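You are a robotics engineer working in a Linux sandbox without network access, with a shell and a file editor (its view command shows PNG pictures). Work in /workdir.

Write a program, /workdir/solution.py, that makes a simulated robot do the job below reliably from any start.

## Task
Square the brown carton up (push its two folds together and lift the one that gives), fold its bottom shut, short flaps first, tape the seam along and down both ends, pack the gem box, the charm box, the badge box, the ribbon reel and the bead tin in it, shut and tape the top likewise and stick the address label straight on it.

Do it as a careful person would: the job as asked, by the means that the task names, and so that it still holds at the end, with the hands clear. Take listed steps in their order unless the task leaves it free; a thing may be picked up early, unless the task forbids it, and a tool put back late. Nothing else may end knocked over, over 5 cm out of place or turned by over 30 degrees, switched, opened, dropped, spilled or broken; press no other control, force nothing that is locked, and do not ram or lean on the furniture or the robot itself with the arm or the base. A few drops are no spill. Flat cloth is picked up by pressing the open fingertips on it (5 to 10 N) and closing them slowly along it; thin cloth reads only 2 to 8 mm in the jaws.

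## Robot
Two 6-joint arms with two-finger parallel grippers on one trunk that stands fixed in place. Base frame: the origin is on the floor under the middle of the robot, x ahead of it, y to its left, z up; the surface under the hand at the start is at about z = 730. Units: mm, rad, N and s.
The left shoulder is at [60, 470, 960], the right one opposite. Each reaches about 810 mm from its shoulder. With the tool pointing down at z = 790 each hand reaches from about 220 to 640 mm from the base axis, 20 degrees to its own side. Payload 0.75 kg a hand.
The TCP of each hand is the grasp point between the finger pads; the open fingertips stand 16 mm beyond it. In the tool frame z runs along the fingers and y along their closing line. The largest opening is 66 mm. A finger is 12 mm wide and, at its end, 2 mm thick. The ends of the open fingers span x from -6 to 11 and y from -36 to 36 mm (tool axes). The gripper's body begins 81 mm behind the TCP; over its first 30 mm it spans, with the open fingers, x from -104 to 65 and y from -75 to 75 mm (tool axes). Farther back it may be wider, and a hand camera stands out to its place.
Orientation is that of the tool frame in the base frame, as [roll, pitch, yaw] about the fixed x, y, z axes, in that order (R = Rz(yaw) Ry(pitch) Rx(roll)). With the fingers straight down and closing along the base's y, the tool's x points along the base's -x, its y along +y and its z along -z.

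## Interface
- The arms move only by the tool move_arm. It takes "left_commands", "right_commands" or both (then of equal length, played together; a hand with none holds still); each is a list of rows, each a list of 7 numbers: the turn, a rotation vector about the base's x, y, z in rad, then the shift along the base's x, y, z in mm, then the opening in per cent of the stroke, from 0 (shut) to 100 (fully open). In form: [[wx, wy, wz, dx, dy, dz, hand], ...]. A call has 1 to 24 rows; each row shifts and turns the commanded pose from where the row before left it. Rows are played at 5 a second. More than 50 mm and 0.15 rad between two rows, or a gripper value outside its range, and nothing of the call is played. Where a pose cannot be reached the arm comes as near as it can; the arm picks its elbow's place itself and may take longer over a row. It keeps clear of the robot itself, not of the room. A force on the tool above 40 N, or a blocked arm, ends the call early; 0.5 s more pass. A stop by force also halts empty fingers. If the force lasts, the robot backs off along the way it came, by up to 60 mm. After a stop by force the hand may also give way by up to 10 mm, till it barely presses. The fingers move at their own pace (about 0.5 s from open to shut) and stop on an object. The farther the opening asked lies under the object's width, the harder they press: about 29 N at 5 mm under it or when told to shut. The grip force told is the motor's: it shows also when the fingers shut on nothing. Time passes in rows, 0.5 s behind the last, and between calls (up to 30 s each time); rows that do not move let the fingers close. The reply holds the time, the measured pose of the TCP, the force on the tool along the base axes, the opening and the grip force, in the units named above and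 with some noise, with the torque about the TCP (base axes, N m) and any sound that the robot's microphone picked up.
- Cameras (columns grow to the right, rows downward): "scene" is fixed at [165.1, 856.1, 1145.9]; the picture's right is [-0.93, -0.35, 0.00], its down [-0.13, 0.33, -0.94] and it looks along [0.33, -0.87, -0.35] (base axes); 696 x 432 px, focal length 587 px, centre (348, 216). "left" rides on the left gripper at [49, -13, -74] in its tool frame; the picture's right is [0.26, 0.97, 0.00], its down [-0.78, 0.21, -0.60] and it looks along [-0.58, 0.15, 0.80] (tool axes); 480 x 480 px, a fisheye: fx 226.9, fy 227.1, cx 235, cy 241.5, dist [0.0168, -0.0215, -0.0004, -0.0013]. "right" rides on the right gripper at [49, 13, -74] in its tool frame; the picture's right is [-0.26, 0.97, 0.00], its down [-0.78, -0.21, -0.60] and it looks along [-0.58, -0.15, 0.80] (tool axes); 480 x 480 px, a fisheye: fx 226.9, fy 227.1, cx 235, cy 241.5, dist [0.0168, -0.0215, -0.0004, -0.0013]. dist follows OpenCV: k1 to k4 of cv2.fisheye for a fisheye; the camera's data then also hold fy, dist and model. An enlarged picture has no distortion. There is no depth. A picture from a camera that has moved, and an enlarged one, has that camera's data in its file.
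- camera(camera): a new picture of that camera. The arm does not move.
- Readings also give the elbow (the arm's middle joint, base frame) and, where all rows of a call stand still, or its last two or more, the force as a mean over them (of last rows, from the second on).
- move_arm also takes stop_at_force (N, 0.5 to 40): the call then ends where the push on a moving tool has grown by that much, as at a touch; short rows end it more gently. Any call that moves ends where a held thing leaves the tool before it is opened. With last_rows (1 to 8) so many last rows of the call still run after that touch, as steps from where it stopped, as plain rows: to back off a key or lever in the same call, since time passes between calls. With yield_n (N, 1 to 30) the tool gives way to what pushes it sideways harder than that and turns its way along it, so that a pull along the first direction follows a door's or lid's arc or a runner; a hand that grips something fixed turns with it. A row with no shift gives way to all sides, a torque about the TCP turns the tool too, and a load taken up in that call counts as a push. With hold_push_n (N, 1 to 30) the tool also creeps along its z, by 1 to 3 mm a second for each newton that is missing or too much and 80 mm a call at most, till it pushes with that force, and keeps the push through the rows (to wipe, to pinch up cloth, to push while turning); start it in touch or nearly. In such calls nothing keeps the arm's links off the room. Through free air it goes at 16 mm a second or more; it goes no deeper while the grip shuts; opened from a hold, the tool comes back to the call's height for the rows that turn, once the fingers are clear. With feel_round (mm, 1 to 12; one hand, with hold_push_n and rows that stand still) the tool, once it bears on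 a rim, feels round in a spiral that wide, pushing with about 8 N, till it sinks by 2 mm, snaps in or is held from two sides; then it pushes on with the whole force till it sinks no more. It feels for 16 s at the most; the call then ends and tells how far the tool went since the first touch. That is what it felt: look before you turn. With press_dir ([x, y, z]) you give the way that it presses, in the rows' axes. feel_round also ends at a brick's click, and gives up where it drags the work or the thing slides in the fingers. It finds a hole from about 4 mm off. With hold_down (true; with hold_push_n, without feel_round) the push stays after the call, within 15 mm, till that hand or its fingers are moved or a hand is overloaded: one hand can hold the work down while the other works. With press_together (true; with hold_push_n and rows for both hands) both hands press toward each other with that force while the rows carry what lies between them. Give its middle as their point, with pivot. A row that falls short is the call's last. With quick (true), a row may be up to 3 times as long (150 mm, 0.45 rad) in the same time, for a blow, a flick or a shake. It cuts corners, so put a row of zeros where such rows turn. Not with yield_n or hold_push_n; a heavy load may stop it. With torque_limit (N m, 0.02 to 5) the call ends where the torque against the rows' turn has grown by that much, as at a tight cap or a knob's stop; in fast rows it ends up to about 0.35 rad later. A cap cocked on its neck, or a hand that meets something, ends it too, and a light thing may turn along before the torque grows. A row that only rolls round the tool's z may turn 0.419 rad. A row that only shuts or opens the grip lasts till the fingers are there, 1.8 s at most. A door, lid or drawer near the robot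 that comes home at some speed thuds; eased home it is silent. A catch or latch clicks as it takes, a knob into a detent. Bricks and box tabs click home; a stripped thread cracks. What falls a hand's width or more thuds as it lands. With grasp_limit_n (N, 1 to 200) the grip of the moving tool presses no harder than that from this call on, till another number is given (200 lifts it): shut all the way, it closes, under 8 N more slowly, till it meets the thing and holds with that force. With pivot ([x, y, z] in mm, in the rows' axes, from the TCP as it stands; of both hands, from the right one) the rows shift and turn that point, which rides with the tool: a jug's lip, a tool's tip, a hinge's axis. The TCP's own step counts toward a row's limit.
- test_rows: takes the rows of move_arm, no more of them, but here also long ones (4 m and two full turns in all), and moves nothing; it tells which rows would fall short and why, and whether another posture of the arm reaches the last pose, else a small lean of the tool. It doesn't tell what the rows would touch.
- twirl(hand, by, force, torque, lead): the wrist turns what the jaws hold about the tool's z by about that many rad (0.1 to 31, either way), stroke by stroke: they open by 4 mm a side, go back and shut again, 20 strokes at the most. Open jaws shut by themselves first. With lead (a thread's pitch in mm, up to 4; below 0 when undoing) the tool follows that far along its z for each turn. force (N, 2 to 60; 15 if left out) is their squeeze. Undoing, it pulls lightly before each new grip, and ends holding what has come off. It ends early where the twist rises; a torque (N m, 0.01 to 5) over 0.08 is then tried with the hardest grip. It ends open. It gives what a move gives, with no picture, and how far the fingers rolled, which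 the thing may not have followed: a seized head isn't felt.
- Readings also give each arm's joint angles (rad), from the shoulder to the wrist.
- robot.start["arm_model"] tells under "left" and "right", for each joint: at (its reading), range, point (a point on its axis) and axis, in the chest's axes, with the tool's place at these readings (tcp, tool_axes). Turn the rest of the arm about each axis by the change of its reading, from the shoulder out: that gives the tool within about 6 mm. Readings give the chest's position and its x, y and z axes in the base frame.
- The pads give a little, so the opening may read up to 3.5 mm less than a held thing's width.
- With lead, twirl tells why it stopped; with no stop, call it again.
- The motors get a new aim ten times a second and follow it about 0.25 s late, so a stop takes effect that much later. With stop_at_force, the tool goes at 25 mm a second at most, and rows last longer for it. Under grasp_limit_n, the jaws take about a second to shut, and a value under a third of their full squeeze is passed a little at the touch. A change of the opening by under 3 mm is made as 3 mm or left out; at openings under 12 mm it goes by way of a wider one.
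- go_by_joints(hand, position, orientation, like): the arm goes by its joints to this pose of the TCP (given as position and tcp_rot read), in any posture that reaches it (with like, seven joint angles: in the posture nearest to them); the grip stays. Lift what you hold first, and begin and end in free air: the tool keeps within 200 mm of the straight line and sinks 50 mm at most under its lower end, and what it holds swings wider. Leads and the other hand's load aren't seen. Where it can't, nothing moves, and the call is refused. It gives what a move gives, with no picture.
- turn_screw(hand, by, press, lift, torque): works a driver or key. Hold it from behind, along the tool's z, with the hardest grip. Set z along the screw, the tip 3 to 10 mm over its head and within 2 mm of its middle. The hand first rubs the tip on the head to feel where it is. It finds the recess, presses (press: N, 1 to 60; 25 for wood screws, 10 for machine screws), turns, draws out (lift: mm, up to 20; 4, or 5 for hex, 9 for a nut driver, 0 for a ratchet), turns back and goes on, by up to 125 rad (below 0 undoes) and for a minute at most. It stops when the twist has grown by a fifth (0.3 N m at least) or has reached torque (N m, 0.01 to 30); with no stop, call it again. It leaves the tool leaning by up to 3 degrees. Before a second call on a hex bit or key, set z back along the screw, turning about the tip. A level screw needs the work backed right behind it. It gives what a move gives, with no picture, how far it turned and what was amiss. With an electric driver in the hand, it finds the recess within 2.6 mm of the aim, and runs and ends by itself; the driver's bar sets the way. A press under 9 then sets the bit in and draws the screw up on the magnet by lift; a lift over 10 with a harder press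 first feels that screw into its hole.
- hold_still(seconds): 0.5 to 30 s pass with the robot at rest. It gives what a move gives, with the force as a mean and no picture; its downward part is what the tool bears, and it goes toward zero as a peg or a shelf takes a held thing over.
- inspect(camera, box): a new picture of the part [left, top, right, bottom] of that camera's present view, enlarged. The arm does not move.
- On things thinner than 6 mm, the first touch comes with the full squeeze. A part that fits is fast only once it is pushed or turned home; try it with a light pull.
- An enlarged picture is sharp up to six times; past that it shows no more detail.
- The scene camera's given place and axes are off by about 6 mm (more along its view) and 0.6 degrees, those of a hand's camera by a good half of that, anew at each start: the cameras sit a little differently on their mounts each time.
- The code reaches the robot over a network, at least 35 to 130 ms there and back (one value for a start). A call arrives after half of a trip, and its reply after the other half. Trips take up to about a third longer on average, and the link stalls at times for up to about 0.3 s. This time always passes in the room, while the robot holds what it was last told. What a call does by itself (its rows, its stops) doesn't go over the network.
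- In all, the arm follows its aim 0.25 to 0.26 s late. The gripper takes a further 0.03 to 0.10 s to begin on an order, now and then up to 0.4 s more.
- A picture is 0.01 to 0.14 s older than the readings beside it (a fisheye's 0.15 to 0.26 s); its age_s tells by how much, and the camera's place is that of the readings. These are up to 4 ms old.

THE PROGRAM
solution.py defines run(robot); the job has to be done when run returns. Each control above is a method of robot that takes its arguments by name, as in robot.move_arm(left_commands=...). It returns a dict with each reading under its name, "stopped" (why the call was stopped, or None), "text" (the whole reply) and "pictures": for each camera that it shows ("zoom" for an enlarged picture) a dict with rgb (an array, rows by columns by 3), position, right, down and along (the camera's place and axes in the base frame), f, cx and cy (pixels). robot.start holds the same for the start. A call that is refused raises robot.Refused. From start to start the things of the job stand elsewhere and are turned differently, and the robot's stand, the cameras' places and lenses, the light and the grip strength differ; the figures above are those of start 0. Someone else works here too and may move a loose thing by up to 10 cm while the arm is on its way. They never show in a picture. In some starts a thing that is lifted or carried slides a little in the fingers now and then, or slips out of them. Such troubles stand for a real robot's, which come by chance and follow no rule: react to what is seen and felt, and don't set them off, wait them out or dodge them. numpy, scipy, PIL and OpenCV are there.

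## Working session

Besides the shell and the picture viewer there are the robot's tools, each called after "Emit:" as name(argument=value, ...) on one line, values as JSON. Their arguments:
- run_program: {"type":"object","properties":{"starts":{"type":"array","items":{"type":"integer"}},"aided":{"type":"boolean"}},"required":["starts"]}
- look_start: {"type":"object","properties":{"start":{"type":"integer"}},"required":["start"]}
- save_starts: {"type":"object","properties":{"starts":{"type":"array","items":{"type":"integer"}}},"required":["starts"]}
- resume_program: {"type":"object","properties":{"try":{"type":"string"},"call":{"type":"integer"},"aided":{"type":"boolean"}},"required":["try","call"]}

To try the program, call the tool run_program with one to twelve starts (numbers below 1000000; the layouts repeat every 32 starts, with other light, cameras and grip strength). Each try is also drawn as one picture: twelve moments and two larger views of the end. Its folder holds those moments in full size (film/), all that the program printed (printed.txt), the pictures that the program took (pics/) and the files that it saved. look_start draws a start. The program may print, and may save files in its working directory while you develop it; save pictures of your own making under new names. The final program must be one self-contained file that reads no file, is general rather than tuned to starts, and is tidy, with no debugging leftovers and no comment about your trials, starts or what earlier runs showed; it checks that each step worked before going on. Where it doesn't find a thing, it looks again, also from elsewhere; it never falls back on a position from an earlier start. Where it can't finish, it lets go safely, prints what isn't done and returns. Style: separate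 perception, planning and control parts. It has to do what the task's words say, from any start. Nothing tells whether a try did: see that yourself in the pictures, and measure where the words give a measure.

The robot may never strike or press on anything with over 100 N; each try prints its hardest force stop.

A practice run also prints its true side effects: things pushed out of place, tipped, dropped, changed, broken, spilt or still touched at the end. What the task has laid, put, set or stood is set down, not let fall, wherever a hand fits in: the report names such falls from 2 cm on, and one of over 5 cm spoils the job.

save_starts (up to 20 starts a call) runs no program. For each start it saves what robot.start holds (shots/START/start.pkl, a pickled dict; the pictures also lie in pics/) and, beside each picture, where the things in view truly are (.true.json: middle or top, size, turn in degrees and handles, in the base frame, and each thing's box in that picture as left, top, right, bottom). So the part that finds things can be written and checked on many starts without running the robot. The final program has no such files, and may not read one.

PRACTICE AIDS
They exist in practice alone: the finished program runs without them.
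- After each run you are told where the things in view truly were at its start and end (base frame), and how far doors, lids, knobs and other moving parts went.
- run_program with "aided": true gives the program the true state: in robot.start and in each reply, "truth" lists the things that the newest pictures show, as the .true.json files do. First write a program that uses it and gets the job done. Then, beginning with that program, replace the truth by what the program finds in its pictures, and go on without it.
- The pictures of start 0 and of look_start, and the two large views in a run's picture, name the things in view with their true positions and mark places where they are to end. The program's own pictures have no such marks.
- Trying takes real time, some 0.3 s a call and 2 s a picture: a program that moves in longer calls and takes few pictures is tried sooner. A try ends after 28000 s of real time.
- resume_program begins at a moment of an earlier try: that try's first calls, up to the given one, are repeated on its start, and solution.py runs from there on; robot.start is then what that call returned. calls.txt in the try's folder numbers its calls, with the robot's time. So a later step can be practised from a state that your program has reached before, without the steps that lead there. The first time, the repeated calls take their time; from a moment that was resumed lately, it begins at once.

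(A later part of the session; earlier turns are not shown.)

```bash
cd /workdir; cat src/n_job.py
```

```text
# ---------------------------------------------------------------- the job
def both(make):
    return {side: make(side) for side in SIDE}


def along(K, *force):
    return K[:3, :3] @ force


def persist(crew, step, *args, sides=tuple(SIDE)):
    """Do a step; where it goes wrong, back off and begin it anew."""
    for tries_left in range(3, -1, -1):
        try:
            return step(crew, *args)
        except (Stuck, crew.robot.Refused) as trouble:
            print('%s; backing off' % trouble)
            note('     at', _trace(trouble))
            crew.back_off(sides)
            if not tries_left:
                raise


def drag_flat(crew, spot):
    """Slide the flat carton under the fingertips of both hands."""
    carton = crew.world.carton
    C = carton.T
    for side in SIDE:
        crew.fly(side, drag_pose(C, side, 60), drag_pose(C, side, 0), drag_pose(spot, side, 0))
    carton.expect(np.r_[spot[:2, 3], yaw_of(spot), carton.x[3:]])
    crew.move(**both(lambda s: drag_pose(C, s, 15)), grip=both(lambda s: 0))
    crew.move(**both(lambda s: drag_pose(C, s, -4)), step=6)
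    crew.move(**both(lambda s: drag_pose(spot, s, -4)), step=12, turn=0.05)
    crew.move(**both(lambda s: drag_pose(spot, s, 60)))


def pin_ledge(crew, C):
    """Feel outward from the upper layer till the left fingertips press on the lower one; tells their pose."""
    out, level = -2.0, crew.touch('left', ledge_pose(C @ shift(6, 0, 0), 4)) + 4 - 2 * BOARD
    for _ in range(8):
        T = ledge_pose(C @ shift(-out, 0, 0), level)
        if crew.touch('left', T) < 3:
            crew.move([above(T, -1)] * 3, push={'left': (0, 0, -19)})
        height = crew.height('left', T)
        log('   ledge', level, out, height, apply(inv(C) @ crew.arm['left'].at, TIP))
        if -1.8 < height < 2:
            return T
        out += 2.0 if height > 0 else -1.3
    raise Stuck('the lower layer was not felt')


def open_folds(crew):
    """Pin the lower layer, push the far fold toward the near one and lead it up and over till the creases give."""
    carton = crew.world.carton
    C, wall = carton.T, min(carton.wall, 58)
    crew.fly('right', above(fold_pose(C, wall, 22), 70), *(fold_pose(C, a) for a in (wall, 90, 132)))
    crew.fly('left', drawn_back(ledge_pose(C, 12), 60), ledge_pose(C, 0))
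    crew.move(drawn_back(ledge_pose(C, 12), 15), above(fold_pose(C, wall, 22), 20), grip={'left': 0, 'right': 40})
    crew.move(right=fold_pose(C, wall, 22), step=8)
    crew.settle('right')
    pin = pin_ledge(crew, C)
    carton.expect(*(np.r_[carton.x[:4], a, OPEN, 0] for a in (87, 70, 50, 25)))
    arc = lambda a, b, step: [fold_pose(C, w) for w in np.linspace(a, b, 2 + int(abs(b - a) / step))]
    crew.move(right=fold_pose(C, wall), step=4)
    crew.move(right=arc(wall, 134, 4))
    for _ in range(2):
        crew.move(right=arc(134, 58, 7) + arc(58, 134, 7), step=15)
        crew.wait(5)
    crew.move(right=arc(134, 58, 7), step=15)
    crew.move(above(pin, 8), fold_pose(C, 58, 10))
    crew.move(drawn_back(ledge_pose(C, 15), 40), above(fold_pose(C, 58, 60), 60))


def square_carton(crew):
    for attempt in range(6):
        carton = crew.find_carton()
        if carton.wall > 82 - 2 * attempt:
            return
        spot = squaring_spot(crew.world) if carton.wall < 10 and attempt != 3 else None
        if spot is None:
            open_folds(crew)
        else:
            drag_flat(crew, spot)
    raise Stuck('the carton does not stay square')


def carry_carton(crew, K, rise):
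    """Take the carton by a flap and stand it with its middle at K; with things in it, it is only slid."""
    carton = crew.world.carton
    (side, path), least = carrying(crew.world, K, 2 if crew.world.packed else 15)
    log('carry', side, least)
    crew.rest(other(side))
    crew.fly(side, *path)
    crew.move(**{side: path[0]}, grip={side: 40})
    crew.move(**{side: path[1]}, step=15)
    crew.settle(side, within=2)
    crew.fingers(**{side: 0})
    if not 1 < crew.arm[side].width < 8:
        raise Stuck('the flap was missed')
    carton.expect(carton.standing(K, rise, carton.bends if carton.rise else OPEN))
    crew.move(**{side: path[2:-2]}, step=15, turn=0.08)
    crew.move(**{side: above(path[-2], -2)}, step=6)
    crew.fingers(**{side: 40})
    crew.move(**{side: path[-1]}, step=15)


def lead_carton(crew, way, end, rise):
    """Take the carton between both hands and lead it along a way, after which its middle is at `end`."""
    carton, hands, middles = crew.world.carton, way.hands, way.middles
    squeeze = lambda K: both(lambda s: along(K @ CLAMP, -8 * SIDE[s], 0, 0))
    for side in SIDE:
        crew.fly(side, drawn_back(hands[side][0], 55), *hands[side])
    carton.expect(carton.standing(end, rise, carton.bends if rise == carton.rise else OPEN))
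    crew.fingers(left=STROKE, right=STROKE)
    crew.move(**both(lambda s: drawn_back(hands[s][0], 15)), step=15)
    crew.settle(*SIDE, within=2)
    crew.move(**both(lambda s: hands[s][0]), step=5)
    crew.move(**both(lambda s: [hands[s][0]] * 3), push=squeeze(middles[0]))
    crew.move(**both(lambda s: above(hands[s][0], way.lift)), push=squeeze(middles[0]), step=5)
    for k in range(1, len(middles), 3):
        crew.move(**both(lambda s: [above(T, way.lift) for T in hands[s][k:k + 3]]), push=squeeze(middles[k + 2]), step=15, turn=0.08)
    crew.move(**both(lambda s: above(hands[s][-1], -2)), push=squeeze(middles[-1]), step=5)
    crew.move(**both(lambda s: [above(hands[s][-1], -2)] * 3))
    crew.move(**both(lambda s: above(drawn_back(hands[s][-1], 20), -10)), step=5)
    crew.move(**both(lambda s: drawn_back(hands[s][-1], 55)), step=15)


def stand_at_best(crew, spots, margins, rise, enough=8):
    """Bring the carton to a spot that suits the next step, unless it stands at one."""
    carton = crew.find_carton()
    if carton.rise and min(margins(carton.K)) >= enough:
        return
    best, wanted = choose(spots, margins, 20)
    note('spot', np.round([*best[:2, 3], yaw_of(best), *margins(best)]).astype(int))
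    for _ in range(3):
        if carton.rise and min(margins(carton.K)) >= min(wanted - 8, enough):
            return
        if carton.bends[2:].max() < 25:
            carry_carton(crew, best, rise)
        else:
            way, least = sliding(crew.world, best)
            note('slide', least)
            lead_carton(crew, way, best, rise)
        crew.find_carton()
    if not carton.rise:
        raise Stuck('the carton does not stay up')


def stand_for_shutting(crew, rise, enough=8):
    world = crew.world
    stand_at_best(crew, shutting_spots(world, rise), lambda K: shutting_margins(world, K, rise), rise, enough)


def fold_short_flaps(crew):
    """Lay both short flaps over and pinch them far in, so that they spring back no further than level."""
    carton = crew.world.carton
    K = carton.K
    paths = both(lambda s: short_flap_path(K, s))
    for side in SIDE:
        crew.fly(side, *paths[side], end_pose(K, side, 15, -30), *short_flap_exit(K, side))
    carton.expect(carton.bent(85, 0, 0))
    crew.move(**both(lambda s: paths[s][:2]), grip=both(lambda s: STROKE))
    crew.move(**both(lambda s: paths[s][2:7]), step=8, push=both(lambda s: along(K, -3.5 * SIDE[s], 0, -2.5)))
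    _tr('40')
    crew.move(**both(lambda s: paths[s][7:]), step=8, push=both(lambda s: along(K, -SIDE[s], 0, -4)))
    _tr('80')
    for across in (15, 6, -3):
        crew.move(**both(lambda s: end_pose(K, s, 14, -4, across)), step=5, push=both(lambda s: (0, 0, -4)))
        note('   short', *(crew.arm[s].lag @ K[:3, :3] for s in SIDE)); _tr('95')
        if max(arm.lag[2] for arm in crew.arm.values()) < 7:
            break
        crew.move(**both(lambda s: end_pose(K, s, 14, 18, across - 9)), step=5)
    else:
        raise Stuck('a short flap catches on the walls')
    crew.move(**both(lambda s: end_pose(K, s, 12, -30)), step=8, push=both(lambda s: (0, 0, -2)))
    for _ in range(3):
        with contextlib.suppress(Slipped):
            crew.fingers(**both(lambda s: carton.pinch))
            break
    crew.wait(0.5)
    widths = [crew.arm[s].width for s in SIDE]
    note('   pinch', widths); _tr()
    crew.fingers(left=STROKE, right=STROKE)
    crew.move(**both(lambda s: short_flap_exit(K, s)), step=20)
    if max(widths) > 40:
        raise Stuck('a short flap does not go in')


def hold_down(crew, K):
    """Set the left hand's two fingertips on the two long flaps."""
    crew.move(hold_pose(K, 10), grip={'left': 50}, push={'left': (0, 0, -3)}, step=5)
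    crew.move(hold_pose(K, -1), push={'left': (0, 0, -12)}, step=5)
    log('hold', crew.arm['left'].lag)
    if abs(crew.arm['left'].lag[2]) > 8:
        raise Stuck('the long flaps do not lie level')


def fold_long_flaps(crew):
    """Fold the long flaps one after the other; the left hand is left holding both down."""
    carton = crew.find_carton()
    K = carton.K
    if carton.bends[2:].min() > 75:
        crew.fly('left', hold_pose(K, 50), hold_pose(K, 0))
        return hold_down(crew, K)
    anvil = anvil_path(K) if carton.bends[3] < 25 else anvil_path(K)[:1] * 3
    crew.fly('left', *anvil, far_flap_pose(K, 0, 25), hold_pose(K, 0))
    crew.fly('right', near_flap_pose(K, 0, 25, 60), near_flap_pose(K, 0, 15), near_flap_pose(K, 90, x=-25))
    carton.expect(carton.bent(90, 90, 90), carton.bent(85, 0, 50), carton.bent(85, 50, 50))
    crew.move(anvil[0], near_flap_pose(K, 0, 25, 60), grip={'left': 45, 'right': STROKE})
    crew.move(anvil[1:], [near_flap_pose(K, 0, 15), near_flap_pose(K, 0)])
    stages = [np.linspace(a, b, 5)[1:] for a, b in ((0, 20), (20, 45), (45, 70), (70, 90))]
    lags = []
    for bends in stages:
        b = bends[-1]
        crew.move([anvil[-1]] * 4, [near_flap_pose(K, bend) for bend in bends], step=8,
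                  push={'left': along(K, 0, 6 * cs(b), 0), 'right': along(K, 0, -6 * cs(b), -6 * sn(b))})
        lags.append(np.round(crew.arm['right'].lag @ K[:3, :3]).astype(int)[1:])
        if crew.arm['right'].lag @ K[:3, 1] > 8:
            note('   near', *lags)
            carton.pinch -= 4
            raise Stuck('a long flap catches on the short ones')
    pin = near_flap_pose(K, 90, up=-1)
    crew.move(right=pin, push={'right': (0, 0, -14)})
    note('   near', *lags, crew.arm['right'].lag @ K[:3, :3])
    crew.move([left_on_top(K, 150, -65, 50), left_on_top(K, 150, -110, 55)])
    crew.move(far_flap_pose(K, 0, 25), grip={'left': 0})
    for bends in stages:
        b = bends[-1]
        crew.move([far_flap_pose(K, bend) for bend in bends], [pin] * 4, step=8,
                  push={'left': along(K, 0, 5 * cs(b), -5 * sn(b)), 'right': along(K, 0, -3 * cs(b), -14)})
    crew.move(far_flap_pose(K, 90, up=-1), push={'left': (0, 0, -16)})
    crew.move(right=near_flap_pose(K, 90, up=3), push={'right': (0, 0, -4)})
    crew.move(right=near_flap_pose(K, 90, up=3, x=-25), push={'right': (0, 0, -4)}, step=10)
    crew.move(right=near_flap_pose(K, 90, up=-1, x=-25), push={'right': (0, 0, -14)})
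    crew.move(far_flap_pose(K, 90, up=10), push={'left': (0, 0, -3)})
    hold_down(crew, K)
    crew.move(right=near_flap_pose(K, 90, up=12, x=-25), step=5)
    crew.move(right=near_flap_pose(K, 90, 40, 100, x=-25))


def take_gun(crew):
    world, arm = crew.world, crew.arm['right']
    gun = world.gun
    crew.find(gun, ('right', 260, 65))
    G = gun.T @ Gun.MIDDLE
    path = gun_path(G, world.solids(gun))[0]
    crew.fly('right', *path)
    crew.move(right=path[1:3], grip={'right': STROKE}, step=15)
    if crew.update(gun, crew.look('right')) > 8:
        raise Stuck('the tape gun was moved')
    crew.move(right=path[3], step=15)
    crew.settle('right')
    crew.fingers(right=0)
    log('gun width', arm.width)
    gun.home = path[-1] if gun.home is None else gun.home
    if not 12 < arm.width < 26:
        raise Stuck('the handle was missed')
    crew.hold('right', gun, GUN_HELD, gun.home, 5.0)
    crew.move(right=above(path[-1], 200), step=15)


def tape_seam(crew):
    """Run the gun up the far end, along the seam and down the near end, while the left hand holds the carton."""
    world, carton = crew.world, crew.world.carton
    crew.update(carton, *(crew.look_at('right', carton.centre, 300, 45, turn) for turn in (-30, 30)))
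    if carton.bends[2:].min() < 75:
        raise Stuck('a long flap has come up')
    persist(crew, take_gun, sides=('right',))
    K, arm = carton.K, crew.arm['right']
    crew.fly('right', *(roller_pose(K, GUN_HELD, *p) for p in UP_FAR_END + ONTO_TOP + OFF_TOP + DOWN_NEAR_END))
    held = crew.in_hand('right', world.gun, GUN_HELD)
    note('   gun', world.gun.match.share, apply(held, Gun.ROLLER) - apply(GUN_HELD, Gun.ROLLER))

    def roll(path, force=(0, 0, 0), step=5):
        crew.move(right=[roller_pose(K, held, *p) for p in path], push={'right': along(K, *force)}, step=step)
        lag = apply(inv(K) @ arm.at @ held, Gun.ROLLER) - apply(inv(K) @ arm.goal @ held, Gun.ROLLER)
        log('   roll', path[-1], lag)
        if arm.width < 10 or np.linalg.norm(lag) > 35:
            raise Stuck('the tape gun has caught')

    hold = crew.arm['left'].goal
    crew.move(hold, push={'left': (0, 0, -17)})
    roll(UP_FAR_END[:3], step=15)
    crew.settle('right')
    roll(UP_FAR_END[3:4], (7.5, 0, 0))
    roll(UP_FAR_END[4:], (7.5, 0, 0))
    roll(ONTO_TOP[:3], step=6)
    roll(ONTO_TOP[3:], (0, 0, -9), step=3)
    roll([(-45, 12, 22)], (0, 0, -9))
    crew.move(hold)
    crew.move([above(hold, 30), left_on_top(K, 150, -110, 65)], step=15, grip={'left': 0})
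    for s in (0, 50, 100):
        roll([(s, 12, 26 + s / 10)], (0, 0, -9))
    crew.fly('left', side_hold_pose(K @ shift(0, -20, 0), 50), side_hold_pose(K, 0))
    crew.move(side_hold_pose(K, 15), step=15)
    crew.move(side_hold_pose(K, -1), push={'left': (0, 0, -15)}, step=5)
    roll(OFF_TOP, step=4)
    *wall, off = DOWN_NEAR_END[:4]
    for press, *stroke in (wall, wall[::-1]):
        roll([press], (-8, 0, 0), step=2)
        roll(stroke, (-8, 0, 0))
        roll([(off[0], *stroke[-1][1:])], step=8)
    roll(DOWN_NEAR_END[4:], step=10)
    crew.move(side_hold_pose(K, -1))
    crew.move([side_hold_pose(K, 30), drawn_back(side_hold_pose(K, 50), 60)], step=15)
    crew.rest('left')
    crew.put_back('right')
    world.gun.home = None


def taped(crew):
    """Look whether tape lies all along the seam and down both ends."""
    carton, views = crew.find_carton(), []
    K = carton.K
    for rise, more in ((40, 0), (55, 25)):
        for side in SIDE:
            end = apply(K, (SIDE[side] * LONG, 0, 20))
            turn = wrap(heading(SIDE[side] * K[:3, 0]) - heading(shoulder(side) - end))
            views.append(crew.look_at(side, end, 230, rise, np.clip(turn, -70 - more, 70 + more)))
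        shown = tape_shown(views, K, 30 if carton.rise == ON_BOTTOM else 50)
        note('   tape', ' '.join('%.0f' % (100 * s) if s < 1.5 else '?' if s > 90 else '+' for s in shown))
        if np.isfinite(shown).all() and shown.min() > 1.25:
            break
    return shown.min() > 1.12


def shut_carton(crew, rise):
    """Fold the upper flaps, short ones first, and tape them."""
    if crew.find_carton().bends[2:].max() < 25:
        stand_for_shutting(crew, rise)
        fold_short_flaps(crew)
    for _ in range(3):
        stand_for_shutting(crew, rise, 0)
        fold_long_flaps(crew)
        tape_seam(crew)
        if taped(crew):
            return
    print('Not done well: the tape does not show all along the seam and down both ends')


def turn_over(crew):
    world, carton = crew.world, crew.find_carton()
    if carton.rise == ON_BOTTOM:
        return
    way, least = turning_over(world)
    note('turn', way.middles[-1][:2, 3], least)
    lead_carton(crew, way, way.middles[-1] @ pose(rx(180)), ON_BOTTOM)
    if crew.find_carton().rise != ON_BOTTOM:
        raise Stuck('the carton has not turned over')


def take_item(crew, item):
    """Pick an item up with the left hand; tells how it sits there."""
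    world, arm = crew.world, crew.arm['left']
    crew.find(item, ('left', 200, 70))
    way = picking(item, world.solids(item))[0]
    crew.fly('left', *way)
    crew.move(way[:2], grip={'left': STROKE}, step=15)
    if crew.update(item, crew.look('left')) > 12:
        raise Stuck('the %s was moved' % item.name)
    way, held, least = picking(item, world.solids(item))
    if gap(way[1], arm.goal)[1] > 0.5:
        raise Stuck('the %s was turned' % item.name)
    crew.move(way[1], step=15)
    crew.settle('left')
    crew.move(way[2], step=8)
    crew.fingers(left=0)
    log('pick', item.name, least, arm.width, arm.lag)
    if abs(arm.width - item.width) > 6:
        raise Stuck('the %s was missed' % item.name)
    crew.hold('left', item, held, way[2])
    crew.move(above(way[2], 50), step=12)
    return held


def pack_item(crew, item):
    world, carton = crew.world, crew.world.carton
    if item in world.packed:
        return
    stand_at_best(crew, packing_spots(world), lambda K: packing_margins(world, K, item), ON_BOTTOM)
    packed = [s for other_item in world.packed for s in other_item.solids()]
    crew.look_at('right', carton.centre, 380, 45, -10)
    held = take_item(crew, item)
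    crew.fly('left', *lowering(carton, item, held, packed)[0])
    held = crew.in_hand('left', item, held)
    log('   held', item.match.x, item.match.share)
    if crew.update(carton, crew.look_at('right', carton.centre, 380, 45, -10)) > 25:
        raise Stuck('the carton was moved')
    way, least = lowering(carton, item, held, packed)
    crew.move(way[:3], step=15)
    crew.settle('left')
    crew.move(way[3:], step=8)
    crew.settle('left', within=1.5)
    crew.fingers(left=item.width + 8)
    crew.let_go('left', berth(carton.K, item))
    world.loose.remove(item)
    world.packed.append(item)
    crew.move([above(way[-1], 60), way[1], way[0]], step=15)
    note('   in', item.name[:5], round(least), sighted(item, [crew.look('left')], world, False), apply(inv(carton.K), item.T[:3, 3]) - BERTHS[item.name] - (0, 0, FLOOR))


def pack(crew):
    for item in crew.world.items:
        persist(crew, pack_item, item)
    crew.world.carton.sure = False


def take_label(crew):
    """Pinch the end of the label that stands out from the feeder, and peel it off."""
    world, label = crew.world, crew.world.label
    crew.find(label, ('right', 220, 65, -30), ('right', 220, 50, 40))
    (yaw, tilt, label.half), least = labelling(world)
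    note('label', yaw, tilt, label.half, least)
    L = label.T @ shift(label.hub)
    away = lambda x, z=0: dipped(L @ shift(-x, 0, z), tilt) @ label_grip(yaw)
    crew.fly('right', away(60, 60), away(35), away(0))
    crew.move(right=away(35), grip={'right': 30})
    crew.settle('right')
    crew.move(right=away(0), step=8)
    crew.settle('right')
    crew.fingers(right=0)
    crew.hold('right', label, inv(label_grip(yaw)), None)
    crew.move(right=away(5, 30), step=5)
    crew.move(right=away(5, 120), step=15)


def lay_label(crew):
    """Lay the label on the top, pin its free end and draw the fingers off the other; then press it down all along."""
    world, arm = crew.world, crew.arm['right']
    carton, label = world.carton, world.label
    lay = lambda back, up: dipped(label_place(carton.K, label.half) @ shift(-back, 0, up), 30) @ inv(arm.held)
    crew.fly('right', lay(0, 110), lay(0, 8), lay(60, 80))
    crew.move(right=lay(0, 75), step=10)
    views = [crew.look_at('left', apply(label_place(carton.K, label.half), (20, 0, 30)), 260, 50, turn) for turn in (-20, 20)]
    held = label_in_hand(label, views, arm.at, arm.held)
    note('   label', label.match.x, label.match.share)
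    if held is None:
        crew.let_go('right')
        raise Stuck('the label is not in the fingers')
    arm.held = held
    with contextlib.suppress(Stuck):
        crew.update(carton, *views)
    dab = dabbing(world, label_place(carton.K, label.half), lay(0, 8))
    crew.move(right=lay(0, 70), step=10)
    crew.fly('left', dab(42, 90), dab(42, 0), dab(-48, 0))
    crew.settle('right', within=0.7)
    crew.move(right=lay(0, 8), step=5)
    log('laid', arm.lag)
    crew.move(dab(42, 15), grip={'left': 0})
    crew.settle('left', within=3)
    crew.move(dab(42, -1), push={'left': (0, 0, -12)}, step=5)
    crew.fingers(right=26)
    crew.let_go('right')
    label.laid = True
    crew.move(right=lay(30, 20), step=4)
    crew.move(right=lay(60, 80))
    crew.rest('right')
    crew.move(dab(42, 0))
    crew.move([dab(x, up) for x in np.linspace(50, -50, 7) for up in (8, -5, -5, 8)], step=8)
    crew.move(dab(-50, 60))


def stick_label(crew):
    label, carton = crew.world.label, crew.find_carton()
    if not label.laid:
        if not crew.arm['right'].holds:
            take_label(crew)
        lay_label(crew)
    carton.sure = False
    views = crew.find(carton, *CARTON_OUTLOOKS)
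    seen = label_on_top(label, views, carton.K)
    note('   label on top', np.round(seen or 0, 1))
    if seen is None or abs(seen[2]) > 8:
        print('Not done well: the label does not lie straight on the top')


STEPS = (('looking the table over', Crew.survey), ('squaring the carton', square_carton),
         ('standing it bottom up', stand_for_shutting, ON_FLAPS), ('shutting and taping its bottom', shut_carton, ON_FLAPS),
         ('turning it over', turn_over), ('packing it', pack), ('shutting and taping its top', shut_carton, ON_BOTTOM),
         ('sticking the label on', stick_label))
```

```bash
cd /workdir; cat src/h_plan.py
```

```text
# ---------------------------------------------------------------- planning: hand poses for the flat carton
def other(side):
    return 'right' if side == 'left' else 'left'


def above(T, height):
    return shift(0, 0, height) @ T


def drawn_back(T, length):
    return T @ shift(0, 0, -length)


def drag_pose(C, side, height):
    """Shut fingertips over one half of the flat carton at C."""
    s = SIDE[side]
    spot = (0, 60, 7.5 + height) if s > 0 else (0, -170, 10.5 + height)
    return C @ tip_at(frame((0, -s * sn(30), -cs(30)), (-s, 0, 0)), spot, (-4, 0, 16))


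def ledge_pose(C, height):
    """The left fingertips over the rim of the lower layer that stands out from under the upper one."""
    return C @ tip_at(frame((sn(43), 0, -cs(43)), (1, 0, 0)), (-116.5, -10, BOARD + height))


def fold_pose(C, wall, out=0.0):
    """The right fingertips on the fold that rises, pushing it a little ahead of the angle `wall`."""
    r = 2 * SHORT - np.interp(wall, (2, 40, 75, 100), (2, 4, 4, 8))
    y = np.interp(wall, (30, 70, 100), (9, 4, 0)) - LONG - 4 - r * cs(wall) - out
    tilt = np.interp(wall, (90, 130), (25, 40))
    return C @ tip_at(frame((0, sn(tilt), -cs(tilt)), (1, 0, 0)), (-60, y, 2 + r * sn(wall)), (7, 0, 16))


def squaring_spot(world):
    """Where the flat carton is to be squared; None if it can stay where it lies."""
    carton, solids = world.carton, world.solids(world.carton)
    body = apply(inv(carton.T), points_of(carton.solids()))

    def margins(C):
        yield apply(C, body)[:, 0].min() - world.edge + 10
        yield clearance(swept([blend(carton.T, C, t) for t in (0.5, 0.75, 1)], body), solids) + 5
        yield margin('left', [drawn_back(ledge_pose(C, 0), 40), ledge_pose(C, 0)], solids, hand_points(0))
        yield margin('right', [fold_pose(C, 2, 20)] + [fold_pose(C, a) for a in (2, 45, 90, 132)], solids, hand_points(40)) + 5

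    here = min(margins(carton.T)) if abs(carton.x[2]) < 18 else -np.inf
    options = by_cost(around(490, 60, 15), around(carton.x[1], 120, 15), around(0, 12, 6))
    best, least = choose([on_table(*o, carton.x[3]) for o in options], margins, 20)
    return None if here >= min(least - 10, 10) else best


# ---------------------------------------------------------------- planning: hand poses for the flaps and the tape
# K is the standing carton's middle, with x along the seam to the left and y toward the right arm.
def on_flap(half, hinge, bend, r):
    """How far out and how high a fingertip is that bears on a flap."""
    return half + BOARD / 2 - r * sn(bend) + BOARD * cs(bend), hinge + r * cs(bend) + BOARD * sn(bend)


def end_pose(K, side, inward, up, across=26.0, tilt=20.0):
    """A hand astride an end wall: the middle between its fingertips, from the short flap's hinge."""
    s = SIDE[side]
    R = frame((0, s * sn(tilt), -cs(tilt)), (-s, 0, 0))
    return K @ tip_at(R, (s * (LONG + BOARD / 2 - inward), s * across, SHORT_HINGE + up))


def short_flap_path(K, side):
    """The open hand comes from outside a short flap and lays it over with its inner finger."""
    places = [(-75, 55, 0, 34), (-59, 49, 0, 34)]
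    for bend in range(0, 81, 10):
        inward, up = on_flap(-BOARD / 2, 0, bend, 49)
        places.append((-inward - 34, up, np.interp(bend, (30, 60, 70, 90), (0, 24, 24, 15)), np.interp(bend, (0, 30), (34, 20))))
    return [end_pose(K, side, *place) for place in places]


def short_flap_exit(K, side):
    return [end_pose(K, side, 15, 25), end_pose(K, side, -25, 50, 10), end_pose(K, side, -75, 55, 0, 34)]


def left_on_top(K, x, y, up):
    return K @ tip_at(frame((-sn(45), 0, -cs(45)), (0, -1, 0)), (x, y, LONG_HINGE + up))


def anvil_path(K):
    """The left hand comes astride the far long flap and sets a finger against the wall under it."""
    return [left_on_top(K, 150, -65, 90), left_on_top(K, 80, -65, 10), left_on_top(K, 80, -56, 1)]


def near_flap_pose(K, bend, out=0.0, up=0.0, x=45.0):
    y, z = on_flap(SHORT, LONG_HINGE, bend, 62 - bend / 7.5)
    return K @ tip_at(frame((0, -sn(35), -cs(35)), (1, 0, 0)), (x, y + out, z + up))


def far_flap_pose(K, bend, out=0.0, up=0.0):
    y, z = on_flap(SHORT, LONG_HINGE, bend, 55)
    return left_on_top(K, 45, -y - out, z - LONG_HINGE + up)


def hold_pose(K, up):
    """The left hand's two fingertips on the two long flaps."""
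    return left_on_top(K, 55, 0, BOARD + up)


def side_hold_pose(K, up):
    """The shut left hand on the far half of the top, out of the gun's way."""
    return K @ tip_at(rz(37) @ frame((0, sn(45), -cs(45)), (-1, 0, 0)), (-10, -50, TOP + up), (-4, 0, 16))


GUN_TAKEN = pose(frame((sn(40), 0, -cs(40)), (0, -1, 0)), (-48, -17.5, -7))
GUN_HELD = inv(pose(frame((sn(50), 0, -cs(50)), (0, -1, 0)), (-48, -17.5, -9)))


def roller_pose(K, held, s, z, lean):
    """The hand that holds the gun with the middle of its roller over a place of the seam."""
    a, b = vec(-sn(lean), 0, -cs(lean)), vec(-cs(lean), 0, sn(lean))
    return K @ pose(np.column_stack([a, b, np.cross(a, b)]), (s, 0, TOP + z)) @ shift(-Gun.ROLLER) @ inv(held)


# the roller's way: along the seam, above the top, and the gun's lean
UP_FAR_END = ((-160, 20, 25), (-150, -20, 5), (-140, -48, 0), (-124, -48, 0), (-124, -12, 2))
ONTO_TOP = ((-134, -12, 5), (-134, 24, 22), (-100, 24, 22), (-100, 12, 22))
OFF_TOP = ((112, 16, 42), (126, 14, 52), (130, 2, 60), (130, -12, 63))
DOWN_NEAR_END = ((124, -12, 63), (124, -32, 61), (124, -48, 56), (134, -48, 56), (148, -20, 50), (135, 40, 40))


def gun_path(G, solids):
    """The right hand's way down to the gun's handle, a little to its right where the room is tight; and the margin."""
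    path = lambda y: [G @ shift(x, y, z) @ GUN_TAKEN for x, z in ((-20, 100), (-15, 50), (-15, 4), (0, 0))]
    aside, least = choose((0, -8, -16), lambda y: [margin('right', path(y), solids)], 12)
    return path(aside), least


def shutting_margins(world, K, rise):
    """How well the flaps can be shut and taped where the carton has its middle at K; it turns a little meanwhile."""
    body = block((-114, 114), (-79, 79), (-rise, ON_FLAPS), K)
    solids = world.solids(world.carton)
    yield K[0, 3] - world.edge - 78
    yield clearance(body.points(), solids)
    later = K @ pose(rz(3))
    rolling = [roller_pose(later, GUN_HELD, *p) for p in UP_FAR_END + ONTO_TOP + OFF_TOP + DOWN_NEAR_END]
    with_gun = np.vstack([hand_points(20), apply(GUN_HELD, points_of(Gun.BODY))])
    yield margin('right', rolling, world.solids(world.carton, world.gun), with_gun)
    shut = block((-114, 114), (-79, 79), (-rise, TOP), later)
    yield gun_path(world.gun.T @ Gun.MIDDLE, [shut])[1] + 3
    for side in SIDE:
        yield margin(side, short_flap_path(K, side)[::2] + [end_pose(K, side, 15, -30), *short_flap_exit(K, side)], solids)
    yield margin('left', anvil_path(K) + [far_flap_pose(K, 0, 25), hold_pose(K, 0)], solids)
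    yield margin('right', [near_flap_pose(K, 0, 25, 60), near_flap_pose(K, 0, 15), near_flap_pose(K, 90, x=-25)], solids)
    yield margin('left', [side_hold_pose(K, 60), side_hold_pose(K, 0)], solids)
    for side in SIDE if rise == ON_FLAPS else ():
        clamps = [later @ pose(rz(3)) @ clamp_pose(side, 90, CLAMP[2, 3], tilt) for tilt in (27, 43)]
        yield max(margin(side, [drawn_back(T, 55), T], solids) for T in clamps) + 5


def shutting_spots(world, rise):
    options = by_cost(around(425, 70, 10), around(-60, 90, 15), around(144, 16, 4))
    return [on_table(*o, world.table + rise) for o in options]


def packing_spots(world):
    options = by_cost(around(420, 105, 15), around(30, 90, 15), around(135, 30, 7.5))
    return [on_table(*o, world.table + ON_BOTTOM) for o in options]


# ---------------------------------------------------------------- planning: carrying and turning the carton
def kept_up(poses, body, table, height):
    """The poses, each raised so that the lowest point of a body is at a height above the table."""
    return [above(K, table + height - apply(K, body)[:, 2].min()) for K in poses]


def carrying(world, K1, lift):
    """How to bring the carton's middle to K1 by one of its open flaps: the hand and its path."""
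    carton, solids = world.carton, world.solids(world.carton)
    K0, parts = carton.K, carton.parts(carton.x)['brown'][:12]
    body = apply(inv(K0), points_of(carton.solids()))

    def plan(side, flap, turn, way, lean, along):
        end = K1 @ pose(rz(turn))
        middles = [K0, *kept_up([blend(K0, end, t) for t in np.linspace(0, 1, 9)], body, carton.x[3], lift), end]
        grip = inv(K0) @ parts[3 * flap + 1].T @ pose(frame((sn(lean), 0, -cs(lean)), (0, way, 0)), (along - 0.8 * lean, 0, 57))
        hands = [K @ grip for K in middles]
        return side, [drawn_back(hands[0], 60), *hands, drawn_back(hands[-1], 60)], middles

    def margins(option):
        side, hands, middles = plan(*option)
        yield 2 * clearance(apply(hands[1], hand_points(40)), parts[:3 * option[1]] + parts[3 * option[1] + 3:]) + 10
        yield 2 * clearance(apply(hands[1], HAND_BODY), parts) + 10
        yield margin(side, hands)
        yield clearance(swept(hands), solids + [world.top]) + 5
        yield clearance(swept(middles[2:-1], body), solids) + 15

    options = by_cost([('left', 0), ('right', 0.1)], [(2, 0), (3, 0)], [(0, 0), (180, 0)], [(1, 0), (-1, 0)],
                      around(0, 50, 12.5), around(0, 30, 30))
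    chosen, least = choose(options, margins, 25)
    return plan(*chosen)[:2], least


def clamp_pose(side, wall, level, tilt):
    """An open hand astride an upright edge of the carton, in the carton's axes."""
    s = SIDE[side]
    way = -s * vec(cs(35), -sn(35), 0)
    spot = s * vec(113.5 - 33 * sn(35) - SHORT * cs(wall), 33 * cs(35) - 78.25, 0) + level * UP
    corner = vec(7 if tilt > 0 else -4, 0, 16)
    return tip_at(frame(way, np.cross(way, UP)), spot) @ shift(corner) @ pose(ry(-tilt)) @ shift(-corner)


CLAMP = pose(rz(-28.4), (0, 0, -23))


class Lead:
    """The carton's way between two hands that press on opposite upright edges of it, and the hands' ways."""

    def __init__(self, carton, middles, tilts, level, lift):
        self.middles, self.lift = middles, lift
        self.body = apply(inv(carton.K), points_of(carton.solids()))
        self.hands = {s: [K @ clamp_pose(s, carton.wall, level, tilt) for K, tilt in zip(middles, tilts)] for s in SIDE}

    def margins(self, world):
        solids = world.solids(world.carton)
        yield self.middles[-1][0, 3] - world.edge - 55
        yield clearance(swept(self.middles[1:], self.body) + self.lift * UP, solids) + 10
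        for s in SIDE:
            first, *_, last = hands = self.hands[s]
            path = [drawn_back(first, 55), first, *(above(T, self.lift) for T in hands[::2]), last, drawn_back(last, 55)]
            yield margin(s, path, solids + [world.top])


def turning_over(world):
    """Half a turn about the line between two opposite upright edges; and its margin."""
    carton, steps = world.carton, np.linspace(0, 1, 13)
    K = carton.K
    body = apply(inv(K), points_of(carton.solids()))

    def lead(x, y, axis, tilt):
        middles = [blend(K @ CLAMP, on_table(x, y, axis), t) @ pose(rx(180 * t)) @ inv(CLAMP) for t in steps]
        tilts = [(tilt if t < 0.5 else 35) * cs(180 * t) for t in steps]
        return Lead(carton, kept_up(middles, body, carton.x[3], 0), tilts, CLAMP[2, 3], 20)

    options = by_cost(around(K[0, 3] + 10, 40, 20), around(K[1, 3] + 45, 60, 20), around(100, 20, 10), around(35, 8, 8, 0.3))
    return choose(itertools.starmap(lead, options), lambda way: way.margins(world), 12)


def sliding(world, K1):
    """A way to bring the standing carton's middle to K1 without its flaps; and its margin."""
    carton = world.carton
    level, lift = (CLAMP[2, 3], 8) if carton.rise == ON_FLAPS else (15, 0)
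    middles = [blend(carton.K, K1, t) for t in np.linspace(0, 1, 7)]
    return choose([Lead(carton, middles, [tilt] * 7, level, lift) for tilt in (35, 45, 25, 55)], lambda way: way.margins(world), 15)


# ---------------------------------------------------------------- planning: packing
# along the seam, across it, and above the floor: the middle stays free of the short flaps' swing
BERTHS = {'gem box': (-25, -20, 0), 'charm box': (25, 38, 0), 'badge box': (8, 27, 30),
          'ribbon reel': (26, -42, 0), 'bead tin': (-6, -42, 28)}


def berth(K, item):
    s, across, height = BERTHS[item.name]
    return K @ pose(rz(90 * np.sign(across)), (s, across, FLOOR + height))


def item_grip(item, lean):
    """The tool's pose in an item's axes: across its width, leaning along its length."""
    along = 0.3 * (item.length - item.width) * (BERTHS[item.name][2] == 0)
    return tip_at(frame((sn(lean), 0, -cs(lean)), (0, 1, 0)), (along + 4, 0, item.height - 13))


def shaft(K, wall, bends):
    """The open carton's walls and flaps, thickened outward."""
    parts = carton_solids(K, wall, bends)
    return [block((-130, 130), (-BOARD / 2, 60), (p.low, p.high), p.T) for k, p in enumerate(parts) if k % 3 < 2]


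def lowering_path(K, item, held, tilt, lean, inward, lift, nod):
    """The hand's way from above the rim to an item's berth, with the item tilted a little where that makes room.
    An item of the second row comes down beside its berth and is swung against the first row."""
    body, place = points_of(item.own_solids()), berth(K, item)
    low = kept_up([place @ pose(rx(tilt) @ ry(lean), (-inward, 0, 0))], body, place[2, 3], lift)[0]
    pivot = pose(K[:3, :3], low[:3, 3] + 120 * UP)
    beside = pivot @ pose(ry(-4 if BERTHS[item.name][0] > 20 else 0)) @ inv(pivot) @ low
    nod = rot(np.cross(UP, shoulder('left') - K[:3, 3]), nod)
    high = pose(nod @ beside[:3, :3], low[:3, 3] + 0.4 * (K[:3, 3] - low[:3, 3]))
    high = kept_up([high], body, K[2, 3] + ON_FLAPS, 15)[0]
    way = (high, blend(high, above(beside, 60), 0.5), above(beside, 60), above(beside, 30), above(beside, 2), low)
    return [T @ inv(held) for T in way]


def lowering(carton, item, held, packed):
    """The best such way for an item as it sits in the hand, and its margin."""
    walls, hand = shaft(carton.K, carton.wall, carton.bends), hand_points(item.width + 8)
    body = apply(held, points_of(item.own_solids()))

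    def room_in(option):
        way = lowering_path(carton.K, item, held, *option, 0)
        yield clearance(apply(way[-1], hand), walls)
        yield min(clearance(apply(way[-1], body), walls) + 3, clearance(apply(way[-1], hand), packed) + 6)
        yield clearance(swept(way[2:-1], hand), walls)

    lifts = [(2, 0), (7, 0.8), (12, 1.6), (16, 2.4)]
    chosen, least = choose(by_cost(around(0, 8, 4, 2), around(0, 10, 5), around(0, 4, 4), lifts), room_in, 6)
    ways = [lowering_path(carton.K, item, held, *chosen, nod) for nod in (0, 12, 24)]
    return choose(ways, lambda way: [margin('left', way, [ROBOT_BODY])], 20)[0], least


def packing_margins(world, K, item):
    """How well an item can be taken and put in, and the later ones put in, where the carton has its middle at K."""
    yield K[0, 3] - world.edge - 55
    body = block((-114, 114), (-79, 79), (-ON_BOTTOM, ON_FLAPS), K)
    yield clearance(body.points(), world.solids(world.carton))
    for later in [other_item for other_item in world.items if other_item in world.loose][:2]:
        way = lowering_path(K, later, inv(item_grip(later, 25)), 0, 0, 0, 10, 12)
        yield margin('left', way, [ROBOT_BODY])
    if body.distance(item.centre) < 150:
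        yield picking(item, world.solids(item, world.carton) + [body])[2] + 5


def picking(item, solids):
    """The left hand's way down onto an item, the item's pose in the shut hand, and the margin."""

    def plan(yaw, lean, skew, tilt):
        grip = item_grip(item, lean)
        tip = shift(apply(grip, TIP))
        T = item.T @ pose(rz(yaw)) @ tip @ pose(rz(skew) @ rx(tilt)) @ inv(tip) @ grip
        return [drawn_back(T, 75), drawn_back(T, 25), T], inv(grip)

    def margins(option):
        way = plan(*option)[0]
        yield 5 * clearance(apply(way[-1], np.vstack(finger_points(STROKE))), item.solids())
        yield margin('left', way + [above(way[-1], 50)], solids) + 3

    home = heading(item.T[:3, 3] - shoulder('left')) - yaw_of(item.T)
    yaws = around(home, 180, 20, 0.5) if item.disc else [(0, 0), (180, 0)]
    loose = [[(0, 0)]] * 2 if item.disc else [around(0, 24, 8), around(0, 15, 5)]
    chosen, least = choose(by_cost(yaws, around(23, 8, 8), *loose), margins, 20)
    return *plan(*chosen), least


# ---------------------------------------------------------------- planning: the label
def label_grip(yaw):
    """The tool's pose in the label's axes, with the fingertips just over its near end."""
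    return tip_at(rz(yaw) @ frame((1, 0, 0), UP), (Label.HELD, -0.35 * yaw, 0))


def dipped(L, tilt):
    """A label's pose, tilted about the line at which it is held."""
    return L @ pose(ry(tilt), (Label.HELD, 0, 0)) @ shift(-Label.HELD, 0, 0)


def label_place(K, half):
    return K @ shift(0, 33 * half, TOP)


def labelling(world):
    """The right hand's yaw on the label, its tilt at the feeder and the half of the top for the label; and the margin."""
    K, L = world.carton.K, world.label.T @ shift(world.label.hub)
    solids = world.solids() + [world.top]
    rest = world.solids(world.label, world.carton) + [world.top]

    def margins(option):
        yaw, tilt, half = option
        take, lay = dipped(L, tilt) @ label_grip(yaw), dipped(label_place(K, half), 30) @ label_grip(yaw)
        yield margin('right', [drawn_back(take, 60), take, above(take, 120)], rest, hand_points(30))
        yield margin('right', [above(lay, 90), above(lay, 8), drawn_back(above(lay, 8), 50)], rest, hand_points(26))
        yield clearance(swept([take, above(lay, 8)], HAND_BODY), solids) + 5

    options = by_cost(around(0, 50, 10), around(25, 10, 5, 0.3), [(1, 0), (-1, 0.2)])
    return choose(options, margins, 20)


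def dabbing(world, place, mate):
    """A function that gives the shut left hand's pose at some height over a place along the label."""
    home = heading(place[:3, 3] - shoulder('left'))

    def dab(yaw, tilt):
        R = rz(home + yaw) @ frame((sn(tilt), 0, -cs(tilt)), (0, 1, 0))
        return lambda x, height: tip_at(R, apply(place, (x, 0, height)), (-4, 0, 16))

    def margins(option):
        at = dab(*option)
        yield margin('left', [at(42, 60), at(42, 0), at(-48, 0), at(-48, 60)], world.solids(world.carton, world.label))
        yield clearance(apply(at(42, 0), hand_points(0)), hand_solids(mate))

    return dab(*choose(by_cost(around(0, 40, 20), around(35, 20, 10)), margins, 25)[0])
```

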